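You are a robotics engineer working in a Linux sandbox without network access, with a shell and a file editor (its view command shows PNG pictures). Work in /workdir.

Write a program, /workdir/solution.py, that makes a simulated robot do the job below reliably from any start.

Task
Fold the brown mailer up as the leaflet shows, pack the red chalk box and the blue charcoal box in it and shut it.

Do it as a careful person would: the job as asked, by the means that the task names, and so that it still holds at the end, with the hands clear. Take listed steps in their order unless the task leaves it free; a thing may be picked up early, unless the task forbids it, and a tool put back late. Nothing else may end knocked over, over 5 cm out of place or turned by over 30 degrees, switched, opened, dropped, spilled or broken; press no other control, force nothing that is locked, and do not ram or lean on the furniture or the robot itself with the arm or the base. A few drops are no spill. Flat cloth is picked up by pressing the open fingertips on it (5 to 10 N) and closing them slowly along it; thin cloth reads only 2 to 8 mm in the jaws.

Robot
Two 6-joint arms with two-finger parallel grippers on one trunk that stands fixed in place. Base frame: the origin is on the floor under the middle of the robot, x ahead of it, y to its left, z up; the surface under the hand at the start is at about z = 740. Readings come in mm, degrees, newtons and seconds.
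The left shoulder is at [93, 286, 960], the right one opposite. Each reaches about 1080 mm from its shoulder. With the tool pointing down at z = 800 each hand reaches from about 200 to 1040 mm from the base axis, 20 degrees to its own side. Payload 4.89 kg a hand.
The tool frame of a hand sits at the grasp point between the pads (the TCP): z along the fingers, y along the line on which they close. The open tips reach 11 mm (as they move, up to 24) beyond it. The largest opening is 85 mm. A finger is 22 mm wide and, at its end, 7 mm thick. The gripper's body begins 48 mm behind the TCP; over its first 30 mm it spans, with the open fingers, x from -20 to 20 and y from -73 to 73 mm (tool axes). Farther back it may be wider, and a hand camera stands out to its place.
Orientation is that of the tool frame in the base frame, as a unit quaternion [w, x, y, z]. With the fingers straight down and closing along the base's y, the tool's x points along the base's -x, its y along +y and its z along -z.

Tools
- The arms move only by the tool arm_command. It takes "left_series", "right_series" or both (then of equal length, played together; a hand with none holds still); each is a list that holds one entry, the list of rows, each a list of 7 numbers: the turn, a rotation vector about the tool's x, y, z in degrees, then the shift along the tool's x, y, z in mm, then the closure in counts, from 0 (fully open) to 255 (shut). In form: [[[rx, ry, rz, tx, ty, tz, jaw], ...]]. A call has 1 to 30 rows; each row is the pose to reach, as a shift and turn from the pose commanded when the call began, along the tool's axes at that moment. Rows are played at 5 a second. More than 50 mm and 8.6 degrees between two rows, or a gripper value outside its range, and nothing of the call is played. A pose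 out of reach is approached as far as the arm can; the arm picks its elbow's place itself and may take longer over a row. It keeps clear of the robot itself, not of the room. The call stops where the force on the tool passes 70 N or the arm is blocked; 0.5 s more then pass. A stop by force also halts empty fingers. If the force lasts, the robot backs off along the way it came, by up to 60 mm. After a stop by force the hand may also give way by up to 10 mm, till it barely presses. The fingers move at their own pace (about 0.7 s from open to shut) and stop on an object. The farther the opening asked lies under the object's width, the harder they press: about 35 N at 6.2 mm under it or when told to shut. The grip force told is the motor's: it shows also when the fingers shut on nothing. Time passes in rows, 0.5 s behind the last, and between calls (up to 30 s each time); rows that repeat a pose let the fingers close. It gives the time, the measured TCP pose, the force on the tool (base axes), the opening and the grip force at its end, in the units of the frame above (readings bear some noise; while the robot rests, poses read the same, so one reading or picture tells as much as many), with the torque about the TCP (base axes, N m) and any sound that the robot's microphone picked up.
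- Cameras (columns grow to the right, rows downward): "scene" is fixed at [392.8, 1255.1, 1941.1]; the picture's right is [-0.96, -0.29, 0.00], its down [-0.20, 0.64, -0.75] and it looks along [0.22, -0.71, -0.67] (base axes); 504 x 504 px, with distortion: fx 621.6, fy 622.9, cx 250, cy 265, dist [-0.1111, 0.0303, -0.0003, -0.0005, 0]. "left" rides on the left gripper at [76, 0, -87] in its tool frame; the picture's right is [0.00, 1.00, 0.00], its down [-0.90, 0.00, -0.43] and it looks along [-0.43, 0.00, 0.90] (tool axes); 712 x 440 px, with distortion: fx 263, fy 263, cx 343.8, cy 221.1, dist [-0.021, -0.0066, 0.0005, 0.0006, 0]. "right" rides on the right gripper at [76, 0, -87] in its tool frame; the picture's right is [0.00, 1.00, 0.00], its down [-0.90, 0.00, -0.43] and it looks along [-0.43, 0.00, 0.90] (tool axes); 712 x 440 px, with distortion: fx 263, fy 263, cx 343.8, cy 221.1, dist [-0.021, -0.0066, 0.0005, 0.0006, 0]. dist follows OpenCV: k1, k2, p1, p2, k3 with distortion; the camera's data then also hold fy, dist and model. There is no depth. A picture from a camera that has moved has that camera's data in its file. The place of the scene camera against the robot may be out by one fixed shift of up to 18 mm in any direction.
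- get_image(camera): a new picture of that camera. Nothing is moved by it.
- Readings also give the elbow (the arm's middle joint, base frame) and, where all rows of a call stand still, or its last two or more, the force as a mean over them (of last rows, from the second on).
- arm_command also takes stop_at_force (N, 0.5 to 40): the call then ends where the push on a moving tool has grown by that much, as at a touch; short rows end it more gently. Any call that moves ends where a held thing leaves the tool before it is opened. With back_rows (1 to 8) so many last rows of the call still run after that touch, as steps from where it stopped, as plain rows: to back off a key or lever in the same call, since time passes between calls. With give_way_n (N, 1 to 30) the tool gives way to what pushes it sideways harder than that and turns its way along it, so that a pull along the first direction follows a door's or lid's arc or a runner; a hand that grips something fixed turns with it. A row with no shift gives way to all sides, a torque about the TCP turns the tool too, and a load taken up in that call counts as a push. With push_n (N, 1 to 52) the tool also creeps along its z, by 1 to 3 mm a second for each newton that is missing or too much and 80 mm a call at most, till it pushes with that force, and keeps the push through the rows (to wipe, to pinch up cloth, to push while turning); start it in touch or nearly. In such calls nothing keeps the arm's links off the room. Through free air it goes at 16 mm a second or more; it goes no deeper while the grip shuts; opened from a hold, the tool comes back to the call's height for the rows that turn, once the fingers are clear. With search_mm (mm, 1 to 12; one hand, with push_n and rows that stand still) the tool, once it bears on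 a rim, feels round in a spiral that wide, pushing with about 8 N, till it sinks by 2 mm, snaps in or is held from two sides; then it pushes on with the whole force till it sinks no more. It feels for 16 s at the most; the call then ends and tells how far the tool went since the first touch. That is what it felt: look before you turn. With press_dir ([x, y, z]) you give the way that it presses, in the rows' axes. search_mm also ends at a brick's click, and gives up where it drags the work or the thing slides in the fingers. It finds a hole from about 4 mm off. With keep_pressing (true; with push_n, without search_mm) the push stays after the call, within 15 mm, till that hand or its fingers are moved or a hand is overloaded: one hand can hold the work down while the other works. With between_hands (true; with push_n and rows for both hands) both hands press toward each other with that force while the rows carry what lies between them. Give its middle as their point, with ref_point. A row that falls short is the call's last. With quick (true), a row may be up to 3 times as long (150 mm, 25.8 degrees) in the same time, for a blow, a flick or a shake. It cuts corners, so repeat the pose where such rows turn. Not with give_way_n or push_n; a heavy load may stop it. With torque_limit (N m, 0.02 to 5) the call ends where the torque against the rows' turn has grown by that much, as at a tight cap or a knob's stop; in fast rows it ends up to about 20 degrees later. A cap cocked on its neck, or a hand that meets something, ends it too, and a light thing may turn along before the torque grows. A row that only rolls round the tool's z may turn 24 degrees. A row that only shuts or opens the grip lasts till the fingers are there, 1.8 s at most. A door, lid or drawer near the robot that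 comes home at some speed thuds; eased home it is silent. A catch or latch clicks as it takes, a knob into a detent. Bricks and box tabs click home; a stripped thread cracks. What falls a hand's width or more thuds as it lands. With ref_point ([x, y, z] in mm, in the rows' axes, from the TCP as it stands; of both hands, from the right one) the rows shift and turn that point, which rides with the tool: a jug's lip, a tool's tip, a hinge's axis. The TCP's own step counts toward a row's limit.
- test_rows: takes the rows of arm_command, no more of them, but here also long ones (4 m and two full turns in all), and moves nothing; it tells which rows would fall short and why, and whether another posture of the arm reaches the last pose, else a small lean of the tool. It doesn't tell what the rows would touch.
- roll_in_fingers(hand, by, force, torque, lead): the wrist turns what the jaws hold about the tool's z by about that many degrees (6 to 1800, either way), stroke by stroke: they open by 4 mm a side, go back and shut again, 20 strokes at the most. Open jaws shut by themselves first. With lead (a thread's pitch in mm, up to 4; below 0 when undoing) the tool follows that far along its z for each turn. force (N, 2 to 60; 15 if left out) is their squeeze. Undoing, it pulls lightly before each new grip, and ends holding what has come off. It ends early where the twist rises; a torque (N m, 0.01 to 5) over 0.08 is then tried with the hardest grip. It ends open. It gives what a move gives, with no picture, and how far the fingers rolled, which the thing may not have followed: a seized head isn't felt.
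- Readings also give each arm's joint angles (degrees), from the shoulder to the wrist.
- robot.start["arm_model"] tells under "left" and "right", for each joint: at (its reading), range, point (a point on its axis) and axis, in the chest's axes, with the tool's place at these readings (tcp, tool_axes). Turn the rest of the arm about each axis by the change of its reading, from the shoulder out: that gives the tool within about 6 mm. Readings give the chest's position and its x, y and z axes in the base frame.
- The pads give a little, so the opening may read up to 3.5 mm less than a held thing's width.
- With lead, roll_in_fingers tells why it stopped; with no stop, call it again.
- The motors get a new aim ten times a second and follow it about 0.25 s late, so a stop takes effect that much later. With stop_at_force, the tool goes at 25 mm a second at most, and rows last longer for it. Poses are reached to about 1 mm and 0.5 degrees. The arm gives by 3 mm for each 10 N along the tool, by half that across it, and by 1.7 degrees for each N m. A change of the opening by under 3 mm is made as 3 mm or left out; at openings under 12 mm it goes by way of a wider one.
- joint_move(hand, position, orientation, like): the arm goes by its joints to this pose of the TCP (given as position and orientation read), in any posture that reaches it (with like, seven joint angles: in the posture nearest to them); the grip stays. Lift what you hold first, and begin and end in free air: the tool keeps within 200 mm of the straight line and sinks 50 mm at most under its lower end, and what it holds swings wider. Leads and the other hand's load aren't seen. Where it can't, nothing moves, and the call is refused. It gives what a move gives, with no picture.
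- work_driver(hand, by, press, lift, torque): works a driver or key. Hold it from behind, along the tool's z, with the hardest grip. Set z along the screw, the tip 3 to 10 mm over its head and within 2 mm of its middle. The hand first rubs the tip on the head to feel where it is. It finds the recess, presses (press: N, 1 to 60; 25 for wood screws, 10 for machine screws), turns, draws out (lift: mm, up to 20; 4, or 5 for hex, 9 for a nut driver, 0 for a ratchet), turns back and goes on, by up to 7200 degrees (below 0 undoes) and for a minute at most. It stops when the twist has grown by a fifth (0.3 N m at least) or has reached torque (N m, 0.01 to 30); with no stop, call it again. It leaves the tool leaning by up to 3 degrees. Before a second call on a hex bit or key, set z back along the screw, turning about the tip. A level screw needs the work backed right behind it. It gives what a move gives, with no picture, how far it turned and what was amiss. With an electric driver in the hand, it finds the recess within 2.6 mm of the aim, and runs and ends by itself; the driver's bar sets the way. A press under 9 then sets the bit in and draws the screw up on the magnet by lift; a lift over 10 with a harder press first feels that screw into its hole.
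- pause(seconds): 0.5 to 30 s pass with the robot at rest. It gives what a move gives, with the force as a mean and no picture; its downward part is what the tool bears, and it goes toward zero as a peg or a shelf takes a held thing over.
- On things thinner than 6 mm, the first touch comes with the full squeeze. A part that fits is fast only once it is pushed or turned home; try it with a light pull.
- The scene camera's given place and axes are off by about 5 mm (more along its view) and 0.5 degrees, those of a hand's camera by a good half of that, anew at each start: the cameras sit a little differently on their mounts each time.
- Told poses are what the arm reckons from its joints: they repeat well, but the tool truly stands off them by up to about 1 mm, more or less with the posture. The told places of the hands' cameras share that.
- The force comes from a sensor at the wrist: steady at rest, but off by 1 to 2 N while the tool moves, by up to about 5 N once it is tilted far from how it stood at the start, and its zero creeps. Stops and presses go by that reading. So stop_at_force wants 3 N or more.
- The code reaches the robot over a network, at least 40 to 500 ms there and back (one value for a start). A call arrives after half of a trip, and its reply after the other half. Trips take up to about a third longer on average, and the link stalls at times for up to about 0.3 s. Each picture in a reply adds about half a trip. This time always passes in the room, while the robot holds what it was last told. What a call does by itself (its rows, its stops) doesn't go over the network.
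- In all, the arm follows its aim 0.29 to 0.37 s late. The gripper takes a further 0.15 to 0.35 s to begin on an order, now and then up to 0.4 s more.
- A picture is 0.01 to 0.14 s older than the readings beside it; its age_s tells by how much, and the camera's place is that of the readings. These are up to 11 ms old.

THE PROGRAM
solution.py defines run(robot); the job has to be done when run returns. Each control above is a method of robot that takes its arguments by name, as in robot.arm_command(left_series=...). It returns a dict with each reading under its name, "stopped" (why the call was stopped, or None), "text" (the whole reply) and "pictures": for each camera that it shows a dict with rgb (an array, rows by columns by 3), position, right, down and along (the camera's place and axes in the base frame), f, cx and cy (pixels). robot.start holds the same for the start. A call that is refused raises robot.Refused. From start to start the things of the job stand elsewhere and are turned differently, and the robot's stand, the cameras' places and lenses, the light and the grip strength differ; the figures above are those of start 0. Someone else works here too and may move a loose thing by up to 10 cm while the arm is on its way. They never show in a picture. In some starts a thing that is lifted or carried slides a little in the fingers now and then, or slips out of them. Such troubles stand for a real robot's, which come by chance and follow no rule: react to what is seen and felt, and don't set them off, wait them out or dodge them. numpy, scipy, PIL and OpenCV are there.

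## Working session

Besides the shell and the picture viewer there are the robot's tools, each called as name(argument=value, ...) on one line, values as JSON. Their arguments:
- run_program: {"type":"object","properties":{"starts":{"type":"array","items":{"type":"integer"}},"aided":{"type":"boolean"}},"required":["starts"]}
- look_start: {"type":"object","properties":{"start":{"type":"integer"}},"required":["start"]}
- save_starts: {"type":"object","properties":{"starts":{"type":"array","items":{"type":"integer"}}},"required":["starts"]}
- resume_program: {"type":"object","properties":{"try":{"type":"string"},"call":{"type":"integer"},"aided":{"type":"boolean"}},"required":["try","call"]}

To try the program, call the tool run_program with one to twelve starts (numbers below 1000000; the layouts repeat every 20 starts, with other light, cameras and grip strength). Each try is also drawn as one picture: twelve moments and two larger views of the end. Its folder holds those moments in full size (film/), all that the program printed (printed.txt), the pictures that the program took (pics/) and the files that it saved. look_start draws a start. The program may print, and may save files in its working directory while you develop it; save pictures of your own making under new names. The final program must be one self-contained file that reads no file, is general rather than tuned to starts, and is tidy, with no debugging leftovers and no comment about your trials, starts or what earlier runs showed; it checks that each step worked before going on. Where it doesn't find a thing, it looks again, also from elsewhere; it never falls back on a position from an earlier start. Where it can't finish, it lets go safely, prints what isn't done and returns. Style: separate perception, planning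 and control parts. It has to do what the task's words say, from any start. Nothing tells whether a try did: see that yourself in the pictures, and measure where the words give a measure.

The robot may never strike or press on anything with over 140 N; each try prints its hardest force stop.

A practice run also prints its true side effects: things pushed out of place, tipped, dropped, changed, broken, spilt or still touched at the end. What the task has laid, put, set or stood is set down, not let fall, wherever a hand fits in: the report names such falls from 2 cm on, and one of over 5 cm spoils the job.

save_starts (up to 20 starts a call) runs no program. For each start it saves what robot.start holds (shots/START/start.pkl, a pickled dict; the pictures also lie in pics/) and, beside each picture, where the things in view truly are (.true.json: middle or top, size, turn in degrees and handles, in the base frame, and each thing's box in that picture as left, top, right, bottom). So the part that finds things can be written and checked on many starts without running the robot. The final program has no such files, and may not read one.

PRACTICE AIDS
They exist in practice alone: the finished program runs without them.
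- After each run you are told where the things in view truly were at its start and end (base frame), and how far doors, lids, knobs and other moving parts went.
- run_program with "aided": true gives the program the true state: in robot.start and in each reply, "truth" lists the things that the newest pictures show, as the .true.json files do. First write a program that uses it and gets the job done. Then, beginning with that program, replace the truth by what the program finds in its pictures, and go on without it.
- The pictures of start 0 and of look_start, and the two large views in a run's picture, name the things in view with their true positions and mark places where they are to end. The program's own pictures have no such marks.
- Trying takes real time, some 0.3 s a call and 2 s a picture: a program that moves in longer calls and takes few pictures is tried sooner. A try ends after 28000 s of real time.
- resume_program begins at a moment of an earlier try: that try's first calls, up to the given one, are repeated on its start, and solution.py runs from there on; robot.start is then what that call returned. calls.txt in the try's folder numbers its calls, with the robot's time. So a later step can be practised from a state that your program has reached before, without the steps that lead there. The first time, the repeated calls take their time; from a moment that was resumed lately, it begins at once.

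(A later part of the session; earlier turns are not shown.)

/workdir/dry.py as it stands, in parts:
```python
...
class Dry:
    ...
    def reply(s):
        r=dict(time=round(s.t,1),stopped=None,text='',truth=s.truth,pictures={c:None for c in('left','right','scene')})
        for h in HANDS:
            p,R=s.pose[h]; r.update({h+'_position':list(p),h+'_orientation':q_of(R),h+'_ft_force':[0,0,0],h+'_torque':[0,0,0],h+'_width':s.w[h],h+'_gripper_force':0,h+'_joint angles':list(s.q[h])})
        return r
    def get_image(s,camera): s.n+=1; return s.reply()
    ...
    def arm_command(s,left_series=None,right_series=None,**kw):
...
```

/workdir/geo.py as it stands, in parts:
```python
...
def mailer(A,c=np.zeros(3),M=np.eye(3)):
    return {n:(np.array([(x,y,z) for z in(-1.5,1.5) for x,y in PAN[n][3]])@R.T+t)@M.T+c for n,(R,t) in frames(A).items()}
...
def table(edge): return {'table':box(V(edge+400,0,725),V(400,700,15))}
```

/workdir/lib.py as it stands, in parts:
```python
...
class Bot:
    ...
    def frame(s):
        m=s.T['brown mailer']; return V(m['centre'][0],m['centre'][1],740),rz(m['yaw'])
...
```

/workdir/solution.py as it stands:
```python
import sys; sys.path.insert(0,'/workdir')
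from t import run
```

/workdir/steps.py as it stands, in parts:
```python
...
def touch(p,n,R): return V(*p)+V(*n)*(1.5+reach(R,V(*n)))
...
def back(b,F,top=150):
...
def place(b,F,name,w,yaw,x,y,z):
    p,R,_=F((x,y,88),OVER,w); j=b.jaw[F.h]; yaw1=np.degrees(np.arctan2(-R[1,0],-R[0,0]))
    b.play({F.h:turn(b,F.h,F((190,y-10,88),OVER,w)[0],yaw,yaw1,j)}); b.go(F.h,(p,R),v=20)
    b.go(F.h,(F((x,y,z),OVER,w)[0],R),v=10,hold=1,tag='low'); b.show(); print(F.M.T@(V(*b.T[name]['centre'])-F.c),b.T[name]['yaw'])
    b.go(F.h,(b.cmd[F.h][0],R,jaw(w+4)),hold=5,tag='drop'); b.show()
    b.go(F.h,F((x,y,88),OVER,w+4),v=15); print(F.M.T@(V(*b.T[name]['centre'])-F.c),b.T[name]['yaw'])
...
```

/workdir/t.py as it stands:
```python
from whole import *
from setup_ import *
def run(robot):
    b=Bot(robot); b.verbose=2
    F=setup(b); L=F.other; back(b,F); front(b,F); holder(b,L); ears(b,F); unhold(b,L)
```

```bash
cd /workdir
mkdir -p src && cat > src/a_model.py <<'E'
"""Fold a roll-end mailer, pack two boxes in it and shut it.

The flat blank is slid to the table's front edge, where a finger gets under its
panels. Card springs back, so each crease is bent well past a right angle while
the other hand holds the work. Lengths are in mm, angles in degrees, forces in N.

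Parts: model, perception, planning, control, and the job that ties them together.
"""
import re
from typing import NamedTuple

import cv2
import numpy as np
from scipy.spatial.transform import Rotation


# =============================================================================
# Model: frames, the mailer, the boxes and the gripper
# =============================================================================

def vec(*values):
    return np.array(values, float)


def unit(v):
    return v / np.linalg.norm(v)


def polar(angle, radius=1.0):
    return radius * vec(np.cos(np.radians(angle)), np.sin(np.radians(angle)))


def bearing(v):
    return float(np.degrees(np.arctan2(v[1], v[0])))


def wrap(angle, period=360.0):
    return (angle + period / 2) % period - period / 2


def turn(axis, angle):
    return Rotation.from_rotvec(np.asarray(axis, float) * angle, degrees=True).as_matrix()


def ramp(keys, count):
    """Evenly spread rows along the straight pieces between the key rows."""
    keys = np.array(keys, float)
    at = np.linspace(0, len(keys) - 1, count)
    return np.column_stack([np.interp(at, np.arange(len(keys)), column) for column in keys.T])


X, Y, Z = np.eye(3)
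RIGHT, LEFT = 1, -1
SIDE_NAME = {RIGHT: "right", LEFT: "left"}


class Pose(NamedTuple):
    """A hand: the point midway between its fingertips, its tool axes and its opening."""
    tip: np.ndarray
    axes: np.ndarray
    gap: float = 0.0

    @property
    def tcp(self):
        return np.asarray(self.tip) - self.axes[:, 2] * finger_reach(self.gap)

    def shifted(self, *by):
        return self._replace(tip=np.asarray(self.tip) + by)

    def opened(self, gap):
        return self._replace(gap=gap)


class Frame(NamedTuple):
    """Where a thing lies. A mailer's frame is under the middle of its base, with x to the
    right and y toward the lid. With side LEFT the frame is mirrored in x, so that one plan
    serves both hands."""
    origin: np.ndarray
    yaw: float
    side: int = RIGHT

    @property
    def matrix(self):
        return turn(Z, self.yaw) * (self.side, 1, 1)

    def to_base(self, points):
        return np.asarray(points) @ self.matrix.T + self.origin

    def to_local(self, points):
        return (np.asarray(points) - self.origin) @ self.matrix

    def pose_to_base(self, pose):
        axes = self.matrix @ pose.axes * (1, self.side, 1)
        return Pose(self.to_base(pose.tip), axes, pose.gap)

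    def pose_to_local(self, pose):
        axes = self.matrix.T @ pose.axes * (1, self.side, 1)
        return Pose(self.to_local(pose.tip), axes, pose.gap)

    def shifted(self, *by):
        return self._replace(origin=self.to_base(by))

    def seen_by(self, side):
        return self._replace(side=side)


class Panel(NamedTuple):
    """A piece of the flat blank, which folds up about the line through pivot along axis."""
    parent: str
    pivot: tuple
    axis: tuple
    outline: list


class Box(NamedTuple):
    name: str
    length: float
    width: float
    height: float
    colour: tuple


def rectangle(x0, x1, y0, y1):
    return [(x0, y0), (x1, y0), (x1, y1), (x0, y1)]


CARD = 3.0                  # thickness
HALF_DEPTH = 51.5           # hinges of the front and back wall
EAR_HINGE, SIDE_HINGE, TOP_HINGE, WING_HINGE = 85.0, 88.0, 146.3, 77.0
WALL_HEIGHT, LID_DEPTH = 58.0, 99.5
SIDE_WALL_X = 84.6          # middle of a finished double wall
SIDE_WALL_THICKNESS = 9.6
NOOK = (132.5, 52.9)        # inside corner of the outline between an ear and a side panel


def mailer_panels():
    ear = [(85, 54), (128.5, 54), (132.5, 58), (132.5, 91), (108, 105.7), (85, 107)]
    wing = [(77, 111), (87.5, 113.4), (97, 119.3), (107, 128.5), (125, 153.5), (125, 185.2),
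            (77, 202.2)]
    tuck = [(-71, 209), (71, 209), (71, 240), (65, 255), (50, 261), (-50, 261), (-65, 255),
            (-71, 240)]
    inner = [(153.1, -48.5), (209.3, -45.5), (209.3, 45.5), (153.1, 48.5)]
    panels = {
        "base": Panel("", (0, 0), (1, 0), rectangle(-88, 88, -51.5, 51.5)),
        "front wall": Panel("base", (0, -51.5), (-1, 0), rectangle(-85, 85, -109.4, -51.5)),
        "back wall": Panel("base", (0, 51.5), (1, 0), rectangle(-85, 85, 51.5, 109.5)),
        "lid": Panel("back wall", (0, 109.5), (1, 0), rectangle(-77, 77, 109.5, 209)),
        "tuck flap": Panel("lid", (0, 209), (1, 0), tuck),
    }
    for side, word in SIDE_NAME.items():
        for name, parent, hinge, outline in (
                ("front ear", "front wall", EAR_HINGE, [(x, -y) for x, y in ear]),
                ("back ear", "back wall", EAR_HINGE, ear),
                ("lid wing", "lid", WING_HINGE, wing),
                ("outer wall", "base", SIDE_HINGE, rectangle(88, 146.3, -52.9, 52.9)),
                ("wall top", f"{word} outer wall", TOP_HINGE,
                 rectangle(146.3, 153.1, -48.9, 48.9)),
                ("inner wall", f"{word} wall top", 153.1, inner)):
            panels[f"{word} {name}"] = Panel(parent, (side * hinge, 0), (0, -side),
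                                             [(side * x, y) for x, y in outline])
    return panels


PANELS = mailer_panels()
BLUE = Box("blue charcoal box", 110.0, 35.0, 17.0, (-1.0, 0.0, 1.0))
RED = Box("red chalk box", 85.0, 45.0, 17.0, (1.0, -1.0, 0.0))


def folded_panels(angles):
    """The corners of each panel's middle plane in the mailer's frame, at these fold angles."""
    placed, corners = {"": (np.eye(3), vec(0, 0, CARD / 2))}, {}
    for name, panel in PANELS.items():
        axes, origin = placed[panel.parent]
        fold, pivot = turn((*panel.axis, 0), angles.get(name, 0)), vec(*panel.pivot, 0)
        placed[name] = axes, origin = axes @ fold, axes @ (pivot - fold @ pivot) + origin
        corners[name] = np.array(panel.outline) @ axes[:, :2].T + origin
    return corners


def box_corners(box):
    foot = rectangle(-box.length / 2, box.length / 2, -box.width / 2, box.width / 2)
    return np.array([(x, y, z) for z in (0, box.height) for x, y in foot])


FULL_GAP = 85.0
FINGER_HALF_WIDTH, FINGER_THICKNESS = 11.0, 7.0
SHUT_HALF_THICKNESS = 4.8   # of both tips, squeezed together


def finger_reach(gap):
    """How far the tips stand beyond the TCP; they swing on a parallel linkage."""
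    return np.sqrt(57.5 ** 2 - (gap / 2 - 5.7) ** 2) - 33.5
E
cat > src/c_plan.py <<'E'
# =============================================================================
# Planning: poses and paths, for the right hand in the mailer's frame unless told
# =============================================================================

def aim(azimuth, elevation, camera):
    """Tool axes for fingers that come from the right (azimuth 0) or the front (90)."""
    level, height = polar(elevation)
    z = -vec(*polar(-azimuth, level), height)
    x = unit(camera - z * (camera @ z))
    return np.column_stack([x, np.cross(z, x), z])


UPRIGHT = aim(0, 90, -Y)                    # closes along x
ACROSS = aim(0, 90, X)                      # closes along y
SLANT = aim(0, 45, -Y)
ROD = aim(50, 25, -Z)
PINCH = turn(X, 27) @ UPRIGHT               # leans away from the lid
THUMB = aim(12, 48, -Y)
HOLD = turn(Y, 18) @ turn(X, 14) @ UPRIGHT @ turn(Z, -33)

REST = Pose((200, -60, 150), SLANT)
VIEW = Pose((95, -15, 225), ACROSS, FULL_GAP)
WALL_GRIP = Pose((SIDE_WALL_X, -6, 26), PINCH, 7)
OVERHANG_AT = 17.0          # the middle of the base lies so far behind the table's edge
TRAY_SHIFT = 62.0           # and the finished tray so much farther


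def extent(axes, direction):
    """How far the shut tips stand out from their middle along a direction."""
    return (FINGER_HALF_WIDTH * abs(axes[:, 0] @ direction)
            + FINGER_THICKNESS * abs(axes[:, 1] @ direction))


def against(point, normal, axes):
    """Shut tips that bear on the card at a point of its middle plane."""
    return Pose(vec(*point) + vec(*normal) * (CARD / 2 + extent(axes, vec(*normal))), axes)


def over_spot(x, y, axes, height=12):
    return Pose((x, y, extent(axes, Z) + height), axes)


# --- Clearing the table and placing the blank (base frame) ---

def footprint(points):
    return cv2.convexHull(np.float32(points[:, :2]))


def blank_footprint(blank):
    return footprint(blank.to_base(np.vstack(list(folded_panels({}).values()))))


def box_rim(box, place):
    corners = place.to_base(box_corners(box)[:4])
    return ramp([*corners, corners[0]], 17)


def clearance(points, footprints):
    return min(-cv2.pointPolygonTest(shape, (float(p[0]), float(p[1])), True)
               for shape in footprints for p in points)


def probing_lane(side, blank, boxes):
    """The x to start from and a y on this side where a finger can feel for the table's edge."""
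    shapes = [blank_footprint(blank), *(footprint(box_rim(*item)) for item in boxes.items())]
    nearest = float(shapes[0][..., 0].min())
    lanes = [ramp([(nearest - 80, -side * y), (nearest + 90, -side * y)], 12)
             for y in (340, 380, 300, 420, 260)]
    return max(lanes, key=lambda lane: min(clearance(lane, shapes), 50))[0]


def blank_route(blank, goal):
    """Frames on the way to the goal: toward the edge, round, and out over the edge."""
    twist = wrap(goal.yaw - blank.yaw)
    x, y, _ = goal.to_local(blank.origin)
    depth = np.clip(y, 10, 55)
    keys = [(x, y, 0), (x / 2, depth, twist / 10), (0, depth, twist), (0, 0, twist)]
    route = [blank]
    for start, end in zip(keys, keys[1:]):
        count = int(max(np.abs(np.subtract(end, start)) / (9, 9, 3))) + 2
        route += [Frame(goal.to_base((x, y, 0)), blank.yaw + angle)
                  for x, y, angle in ramp([start, end], count)[1:]]
    return route


def working_room(route, work):
    """What the blank sweeps on its route and where the hands come down to the table."""
    middle = [(x * side, y, 0) for x, y in ((245, -30), (245, 190), (140, 290))
              for side in (RIGHT, LEFT)]
    lane = [(x, y, 0) for x, y in rectangle(200, 310, 145, 195)]
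    return [*map(blank_footprint, route), footprint(work.to_base(middle)),
            footprint(work.to_base(lane))]


def parking_place(box, side, work, taken):
    places = [Frame(work.to_base((side * x, 85, 0)), work.yaw + 90) for x in range(300, 440, 10)]
    return max(places, key=lambda place: min(clearance(box_rim(box, place), taken), 35))


def box_grasp(box, place, side, depth):
    """Open fingers round a box, so deep below its top, the wrist near the middle of its range."""
    yaw = side * (45 + wrap(side * place.yaw - 45, 180))
    return Pose(place.to_base((0, 0, box.height - depth)), aim(0, 90, vec(*-polar(yaw), 0)),
                box.width + 28)


ARM_AXIS, UPRIGHT_REACH, WRIST_TO_TIP = (60, 420), 895.0, 266.0


class Clamp:
    """Two shut fingers in opposite nooks of the blank, which leave it no way to go."""

    def __init__(self, route):
        self.route = route
        middle = route[len(route) // 2].yaw
        self.right_end = 1 if wrap(middle) < 0 else -1
        self.diagonal = 1 if wrap(middle + 90, 180) < 0 else -1
        self.camera = X * self.right_end * self.diagonal

    def pose(self, side, blank, play, height):
        end = side * self.right_end
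        tip = end * vec(NOOK[0] + FINGER_HALF_WIDTH + play + 0.5,
                        self.diagonal * (NOOK[1] + SHUT_HALF_THICKNESS + play), 0)
        reach = np.linalg.norm(blank.to_base(tip)[:2] - vec(*ARM_AXIS) * (1, -side))
        lean = np.degrees(np.arcsin(np.clip((reach - UPRIGHT_REACH) / WRIST_TO_TIP * 1.2, 0, 0.5)))
        axes = turn(Y, -end * lean) @ aim(0, 90, self.camera)
        return blank.pose_to_base(Pose(tip + Z * (height + extent(axes, Z)), axes))


def first_stage(route):
    """As much of a route as the wrists can follow without taking hold anew."""
    return [frame for frame in route if abs(frame.yaw - route[0].yaw) < 100]


# --- Folding ---

class Stroke(NamedTuple):
    """The way to a panel, the push that bends it, and the way out as it springs back."""
    approach: list
    bend: list
    leave: list
    speed: float = 40.0


SEESAW = aim(90, 18, -Z)
UNDER_WING = aim(0, 28, Z)


def back_wall_stroke():
    """A finger under the lid's wing carries lid and back wall up and over."""
    def at(angle):
        y, z = polar(angle, np.interp(angle, (90, 125), (118, 74)))
        x = np.interp(angle, (100, 125), (98, 62))
        return against((x, HALF_DEPTH + y, z + CARD / 2), (0, *polar(angle - 90)), UNDER_WING)

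    return Stroke([], [at(a) for a in (*np.linspace(18, 130, 16), *np.linspace(134, 150, 5))],
                  [*map(at, np.linspace(145, 68, 11)), Pose((220, 110, 120), UNDER_WING)])


def front_wall_stroke():
    """From beyond the table's edge the finger takes the wall on its side, then on its tip."""
    def at(angle):
        def ray(a):
            return vec(0, *polar(180 - a))

        slope, overlap = 45 + max(angle - 100, 0) / 2, 10
        up = ray(slope + 90) * FINGER_HALF_WIDTH
        if angle <= slope:
            tip = ray(angle) * WALL_HEIGHT - ray(slope) * overlap - up
        else:
            tip = ray(angle) * (WALL_HEIGHT - overlap) - up
        tip += vec(50, -HALF_DEPTH, CARD / 2) + ray(angle - 90) * CARD / 2
        return Pose(tip, aim(90, slope, -up))

    start = at(-14)
    return Stroke([start.shifted(100, -10, 120), start.shifted(0, -30, 100),
                   start.shifted(0, -30, 0), start],
                  [at(a) for a in (*np.linspace(-6, 130, 18), *np.linspace(134, 153, 5))],
                  [*map(at, np.linspace(148, 65, 11)), Pose((80, -130, 100), start.axes)])


def flap_pose(hinge_x, wall_y, height, lever, angle):
    """The finger on a flap with an upright hinge: near edge up to 90 degrees, far edge after."""
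    if angle <= 90:
        radius, edge = lever + 5, -FINGER_HALF_WIDTH
    else:
        radius, edge = np.interp(angle, (90, 125), (lever - 17, lever)), FINGER_HALF_WIDTH
    x, y = polar(angle, radius) + polar(angle - 90, CARD / 2)
    return vec(hinge_x + x + 5, wall_y - y - edge, height)


def ear_stroke(end):
    """For the back ear (end 1) or the front ear (end -1)."""
    def at(angle):
        wall_y = np.interp(angle, (0, 60, 100, 145), (54, 51, 52, 56))
        return Pose(flap_pose(EAR_HINGE, wall_y, 20, 33, angle) * (1, end, 1), SLANT)

    return Stroke([Pose((170, end * 100, 70), SLANT), Pose((125, end * 100, 20), SLANT)],
                  [at(a) for a in np.linspace(0, 148, 15)],
                  [*map(at, np.linspace(148, 90, 4)), Pose((125, end * 25, 30), SLANT),
                   Pose((170, end * 25, 70), SLANT)])


def wing_stroke():
    def at(angle):
        lid_y = np.interp(angle, (0, 30, 100, 145, 165), (54, 50, 53, 57, 58))
        return Pose(flap_pose(WING_HINGE, lid_y, 103, 36, angle), SLANT)

    return Stroke([Pose(tip, SLANT) for tip in ((190, 20, 130), (170, 85, 120), (123, 85, 103))],
                  [at(a) for a in (*np.linspace(0, 45, 5), *np.linspace(50, 168, 12))],
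                  [*map(at, np.linspace(168, 90, 5)), Pose((125, 20, 112), SLANT),
                   Pose((180, 0, 140), SLANT)])


def side_stroke(hinge_x, top):
    """The finger gets under the overhanging front edge of a side panel and lifts it."""
    lever = 42

    def at(angle):
        (x, z), (nx, nz) = polar(angle, lever), polar(angle - 90)
        y = np.interp(angle, (38, 55), (-32, -10))
        return against((hinge_x + x, y, z + CARD / 2), (nx, 0, nz), ROD)

    x = hinge_x + lever
    return Stroke([Pose((200, -75, 90), SLANT), Pose((x + 15, -75, 60), ROD),
                   Pose((x + 10, -70, -24), ROD), Pose((x, -32, -24), ROD)],
                  [at(a) for a in np.linspace(0, top, 13)],
                  [*map(at, np.linspace(top - 10, 45, 5)), Pose((x + 25, -70, 30), ROD),
                   Pose((210, -70, 70), SLANT)], speed=12)


def nudge_path():
    """Folding the ears drags the long walls outward; a push on each brings it back."""
    return [Pose(tip, SLANT) for tip in (
        (170, 95, 110), (110, 95, 110), (110, 57.5, 110), (110, 85, 110), (170, 85, 110),
        (170, -90, 90), (70, -90, 48), (70, -64.5, 48), (70, -90, 48), (180, -90, 100))]


def astride_side(inner, outer):
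    """Open jaws round a side wall, from the (x, z) of the inner and of the outer tip."""
    (x, z), across = np.add(inner, outer) / 2, np.subtract(outer, inner)
    return Pose((x, WALL_GRIP.tip[1], z), turn(Y, -bearing(across)) @ PINCH,
                np.linalg.norm(across))


def roll_legs():
    """Legs (poses, speed) in which the outer finger stands the outer wall up and the inner one
    turns the inner wall down. The last one rises, so that the tab doesn't jam on the base."""
    def plough(x, z):
        return astride_side((x - 47, z + 17), (x, z))

    return [([plough(220, 120), plough(215, 62)], 30),
            ([plough(130, 62), plough(108, 52), plough(90, 47)], 10),
            ([astride_side((47, 42), (90, 32)), astride_side((56, 21), (90, 16))], 3),
            ([astride_side((68, 20), (90, 18)), astride_side((77, 25), (90, 25))], 1.5)]


# --- The lid: its angle is 0 upright and 90 shut; points are (y, z) ---

def lid_point(lid, along=LID_DEPTH, lift=0.0):
    return (vec(HALF_DEPTH + CARD / 2, WALL_HEIGHT + CARD / 2) + polar(90 + lid, along)
            + polar(lid, lift))


def tuck_point(lid, tuck, along, lift=0.0):
    return lid_point(lid) + polar(90 + lid + tuck, along) + polar(lid + tuck, lift)


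def tuck_grip(lid, tuck):
    return Pose((10, *tuck_point(lid, tuck, 26)), turn(X, lid + tuck) @ ACROSS)


def tuck_stroke():
    """The gripped flap is turned forward while the lid is bent back out of the way."""
    return Stroke([], [tuck_grip(*a) for a in ramp([(0, 0), (-68, 140)], 22)],
                  [tuck_grip(*a) for a in ramp([(-68, 140), (-37, 80)], 8)])


def astride_lid(rear, front):
    across = rear - front
    return Pose((0, *(rear + front) / 2), turn(X, bearing(across)) @ ACROSS,
                np.linalg.norm(across))


def behind_lid(rear, lean):
    return astride_lid(rear, rear - polar(lean, FULL_GAP - 1))


def lid_swing(lid):
    """The rear finger brings the lid forward: first the pad on its top, then the tip on it."""
    def pad_on_top(angle, room=0):
        lean = np.interp(angle, (-34, 10), (-15, 0))
        return behind_lid(lid_point(angle, lift=CARD / 2) + polar(lean, room)
                          - polar(lean + 90, 16), lean)

    def tip_on_lid(angle):
        along = np.interp(angle, (0, 45), (83, 72))
        return behind_lid(lid_point(angle, along, CARD / 2), np.interp(angle, (10, 45), (-2, 15)))

    start = pad_on_top(lid, room=16)
    return ([start.shifted(*-70 * start.axes[:, 2]), start],
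            [*map(pad_on_top, np.linspace(lid, 0, 6)), *map(tip_on_lid, np.linspace(5, 45, 8))])


def lid_tucking(tuck):
    """The front finger folds the flap in till it clears the front wall, and gives it up once
    it is inside, while the rear finger takes the lid down."""
    steering = [astride_lid(lid_point(lid, 70, CARD / 2), tuck_point(lid, flap, at, CARD / 2))
                for lid, flap, at in (*ramp([(46, tuck - 29, 40), (47, 72, 36), (49, 92, 34),
                                             (52, 110, 32)], 16),
                                      *ramp([(54, 110, 32), (68, 110, 28)], 8))]
    lowering = [astride_lid(lid_point(lid, along, CARD / 2), vec(y, z))
                for lid, along, y, z in ramp([(68, 70, -42, 68), (74, 72, -50, 68),
                                              (79, 75, -62, 68), (83, 79, -72, 66),
                                              (89, 84, -80, 60)], 20)]
    return steering + lowering


# --- Packing ---

GRIP_DEPTH = 10.0           # a box is held by its top, since the knuckles stay above the walls
CARRY_HEIGHT = 88.0


class Slot(NamedTuple):
    """Where in the tray a box is let go (the fingertips' place), and its final y."""
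    tip: tuple
    y: float


def slot_for(box, first):
    """The first box goes in at the middle and is pushed to the back, the other in front of it."""
    inside = HALF_DEPTH - CARD / 2
    if first:
        return Slot((8, 0, 14), inside - box.width / 2)
    y = -inside + 16.5 + box.width / 2
    return Slot((8, y, CARD + box.height + 1.5), y)
E
cat > src/d_control.py <<'E'
# =============================================================================
# Control: the arms
# =============================================================================

class Unfinished(Exception):
    """The job can't go on."""


class Slipped(Exception):
    """The carried box has left the fingers."""


class Hand:
    """One arm. Poses are given in self.frame, or in the base frame where base is set."""

    def __init__(self, arms, side):
        self.arms, self.side, self.name = arms, side, SIDE_NAME[side]
        self.frame = None
        self.carrying = False
        self.gap = self.width
        self.sync()

    def reading(self, what):
        return self.arms.reply[f"{self.name}_{what}"]

    @property
    def width(self):
        return self.reading("width")

    @property
    def force(self):
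        return np.array(self.reading("ft_force"))

    @property
    def base_pose(self):
        return Pose(self.tcp + self.axes[:, 2] * finger_reach(self.gap), self.axes, self.gap)

    @property
    def pose(self):
        return self.frame.pose_to_local(self.base_pose)

    def sync(self):
        """Take the commanded pose from the readings, allowing for the give of the arm."""
        w, x, y, z = self.reading("orientation")
        self.axes = Rotation.from_quat((x, y, z, w)).as_matrix()
        self.tcp = np.array(self.reading("position"))
        if np.linalg.norm(self.force) > 3:
            self.tcp -= self.axes @ (self.axes.T @ self.force * (0.15, 0.15, 0.3))

    def rows(self, goals, speed=40.0, twist=8.0):
        """Steps (tcp, axes, gap) through these goals, of at most speed mm and twist degrees."""
        tcp, axes, steps = self.tcp, self.axes, []
        for goal_tcp, goal_axes, gap in goals:
            swing = Rotation.from_matrix(axes.T @ goal_axes).as_rotvec(degrees=True)
            count = int(np.ceil(max(np.linalg.norm(goal_tcp - tcp) / speed,
                                    np.linalg.norm(swing) / twist, 1) - 1e-6))
            steps += [(tcp + (goal_tcp - tcp) * share, axes @ turn(swing, share), gap)
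                      for share in np.arange(1, count + 1) / count]
            tcp, axes = goal_tcp, goal_axes
        return steps

    def plan(self, poses, base=False, dwell=0, **pace):
        poses = poses if base else map(self.frame.pose_to_base, poses)
        steps = self.rows([(pose.tcp, pose.axes, pose.gap) for pose in poses], **pace)
        return steps + steps[-1:] * dwell

    def move(self, *poses, **how):
        self.arms.play({self: self.plan(poses, **how)})

    def grip(self, gap, dwell=5):
        self.arms.play({self: [(self.tcp, self.axes, gap)] * dwell})

    def feel(self, pose, force, speed=5.0, base=False):
        """Move until something pushes back; tells whether something did."""
        return self.arms.play({self: self.plan([pose], base, speed=speed)}, stop_at_force=force)

    def press(self, force, dwell=8):
        """Press down, and keep pressing until this hand is moved."""
        self.arms.play({self: [(self.tcp, self.axes, self.gap)] * dwell}, push_n=force,
                       press_dir=[float(v) for v in -self.axes[2]], keep_pressing=True)

    def back_off(self, *by, speed=40.0):
        """Leave a touch or a press, after which the commanded pose is known again."""
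        self.move(self.pose.shifted(*by), speed=speed, dwell=1)
        self.sync()

    def picture(self):
        return self.arms.picture(self.name)


class Arms:
    """Plays the steps of one hand or both, and keeps the newest readings."""
    MOST_ROWS = 30

    def __init__(self, robot):
        self.robot, self.reply = robot, robot.start
        self.clicks = 0
        self.hands = {side: Hand(self, side) for side in (RIGHT, LEFT)}

    def picture(self, camera):
        return self.robot.get_image(camera=camera)["pictures"][camera]

    def move_both(self, poses, **how):
        """Move each side through the poses that the function gives for it."""
        self.play({hand: hand.plan(poses(side), **how) for side, hand in self.hands.items()})

    def play(self, steps, **options):
        """Tells whether the move ended at an expected touch."""
        restarts = 0
        while any(steps.values()):
            count = min(self.MOST_ROWS, max(map(len, steps.values())))
            batch = {hand: (rows + rows[-1:] * count or [(hand.tcp, hand.axes, hand.gap)] * count)
                     [:count] for hand, rows in steps.items()}
            stop = self.send(batch, options)
            if not stop:
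                steps = {hand: rows[count:] for hand, rows in steps.items()}
            elif "left the tool" in stop and restarts < 8:
                # Card that slides between the fingers is also told as a lost thing.
                if any(hand.carrying for hand in steps):
                    raise Slipped
                restarts += 1
                row = re.search(r"row (\d+)", self.reply["text"])
                done = int(row.group(1)) - 1 if row else 0
                steps = {hand: hand.rows(rows[done:]) for hand, rows in steps.items()}
            elif "stop_at_force" in options and "as was asked" in stop:
                return True
            else:
                raise Unfinished(f"an arm was stopped: {stop}")
        return False

    def send(self, batch, options):
        series = {f"{hand.name}_series": [[self.row(hand, *step) for step in rows]]
                  for hand, rows in batch.items()}
        self.reply = self.robot.arm_command(**series, **options)
        self.clicks += "click" in str(self.reply.get("heard"))
        stop = self.reply["stopped"] and self.reply["text"]
        short = "out of reach" in self.reply["text"]
        for hand, rows in batch.items():
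            hand.tcp, hand.axes, hand.gap = rows[-1]
            if stop or short or "push_n" in options:
                hand.sync()
        if short:
            raise Unfinished("a pose is out of reach")
        return stop

    @staticmethod
    def row(hand, tcp, axes, gap):
        swing = Rotation.from_matrix(hand.axes.T @ axes).as_rotvec(degrees=True)
        closure = 255 if gap <= 0 else max(0, (85.2 - gap) * 3)
        return [float(v) for v in (*swing, *hand.axes.T @ (tcp - hand.tcp), closure)]
E
grep -rh "left the tool" runs/*/printed.txt | head -3 | cut -c1-420; grep -rh "stopped in" runs/015*/printed.txt | head -3 | cut -c1-600
```

```text
#4  t=9.4 r p[635.6  23.7 831.3] d[ -1.7  -0.5 -19. ] F[ 0.  -0.1 -0.7] w85.2 g0.0 stopped in row 3 (right hand): the held thing left the tool; the commanded pose is now the measured one
#4 free t=9.9 r p[603.6   9.6 825.1] d[ -2.4  -0.6 -19.8] F[ 0.7  0.2 -0.9] w85.2 g0.0 stopped in row 3 (right hand): the held thing left the tool; the commanded pose is now the measured one
#19 down t=246.3 l p[604.7  88.5 798.7] d[ 1.  -0.6  0.8] F[-0.5  0.4  4. ] w44.0 g0.9 stopped in row 5 (left hand): the held thing left the tool; the commanded pose is now the measured one
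170 148.5 -41.3 [-0.6  1.8  4.3] [616.0, 16.0, 741.0] stopped in row 16 (left hand): the force on the tool passed its limit at 70 N (the readings are from after the stop); the commanded pose is now the measured one
```

```bash
cd /workdir && ls && wc -l src/* *.py
```

```text
__pycache__
dry.py
dryrun.py
geo.py
lib.py
mont.py
pics
runs
setup_.py
shots
solution.py
src
start0
steps.py
t.py
tmp
whole.py
  192 src/a_model.py
  337 src/c_plan.py
  150 src/d_control.py
   39 dry.py
   11 dryrun.py
  113 geo.py
  127 lib.py
   18 mont.py
   51 setup_.py
    2 solution.py
  182 steps.py
    5 t.py
   26 whole.py
 1253 total
```

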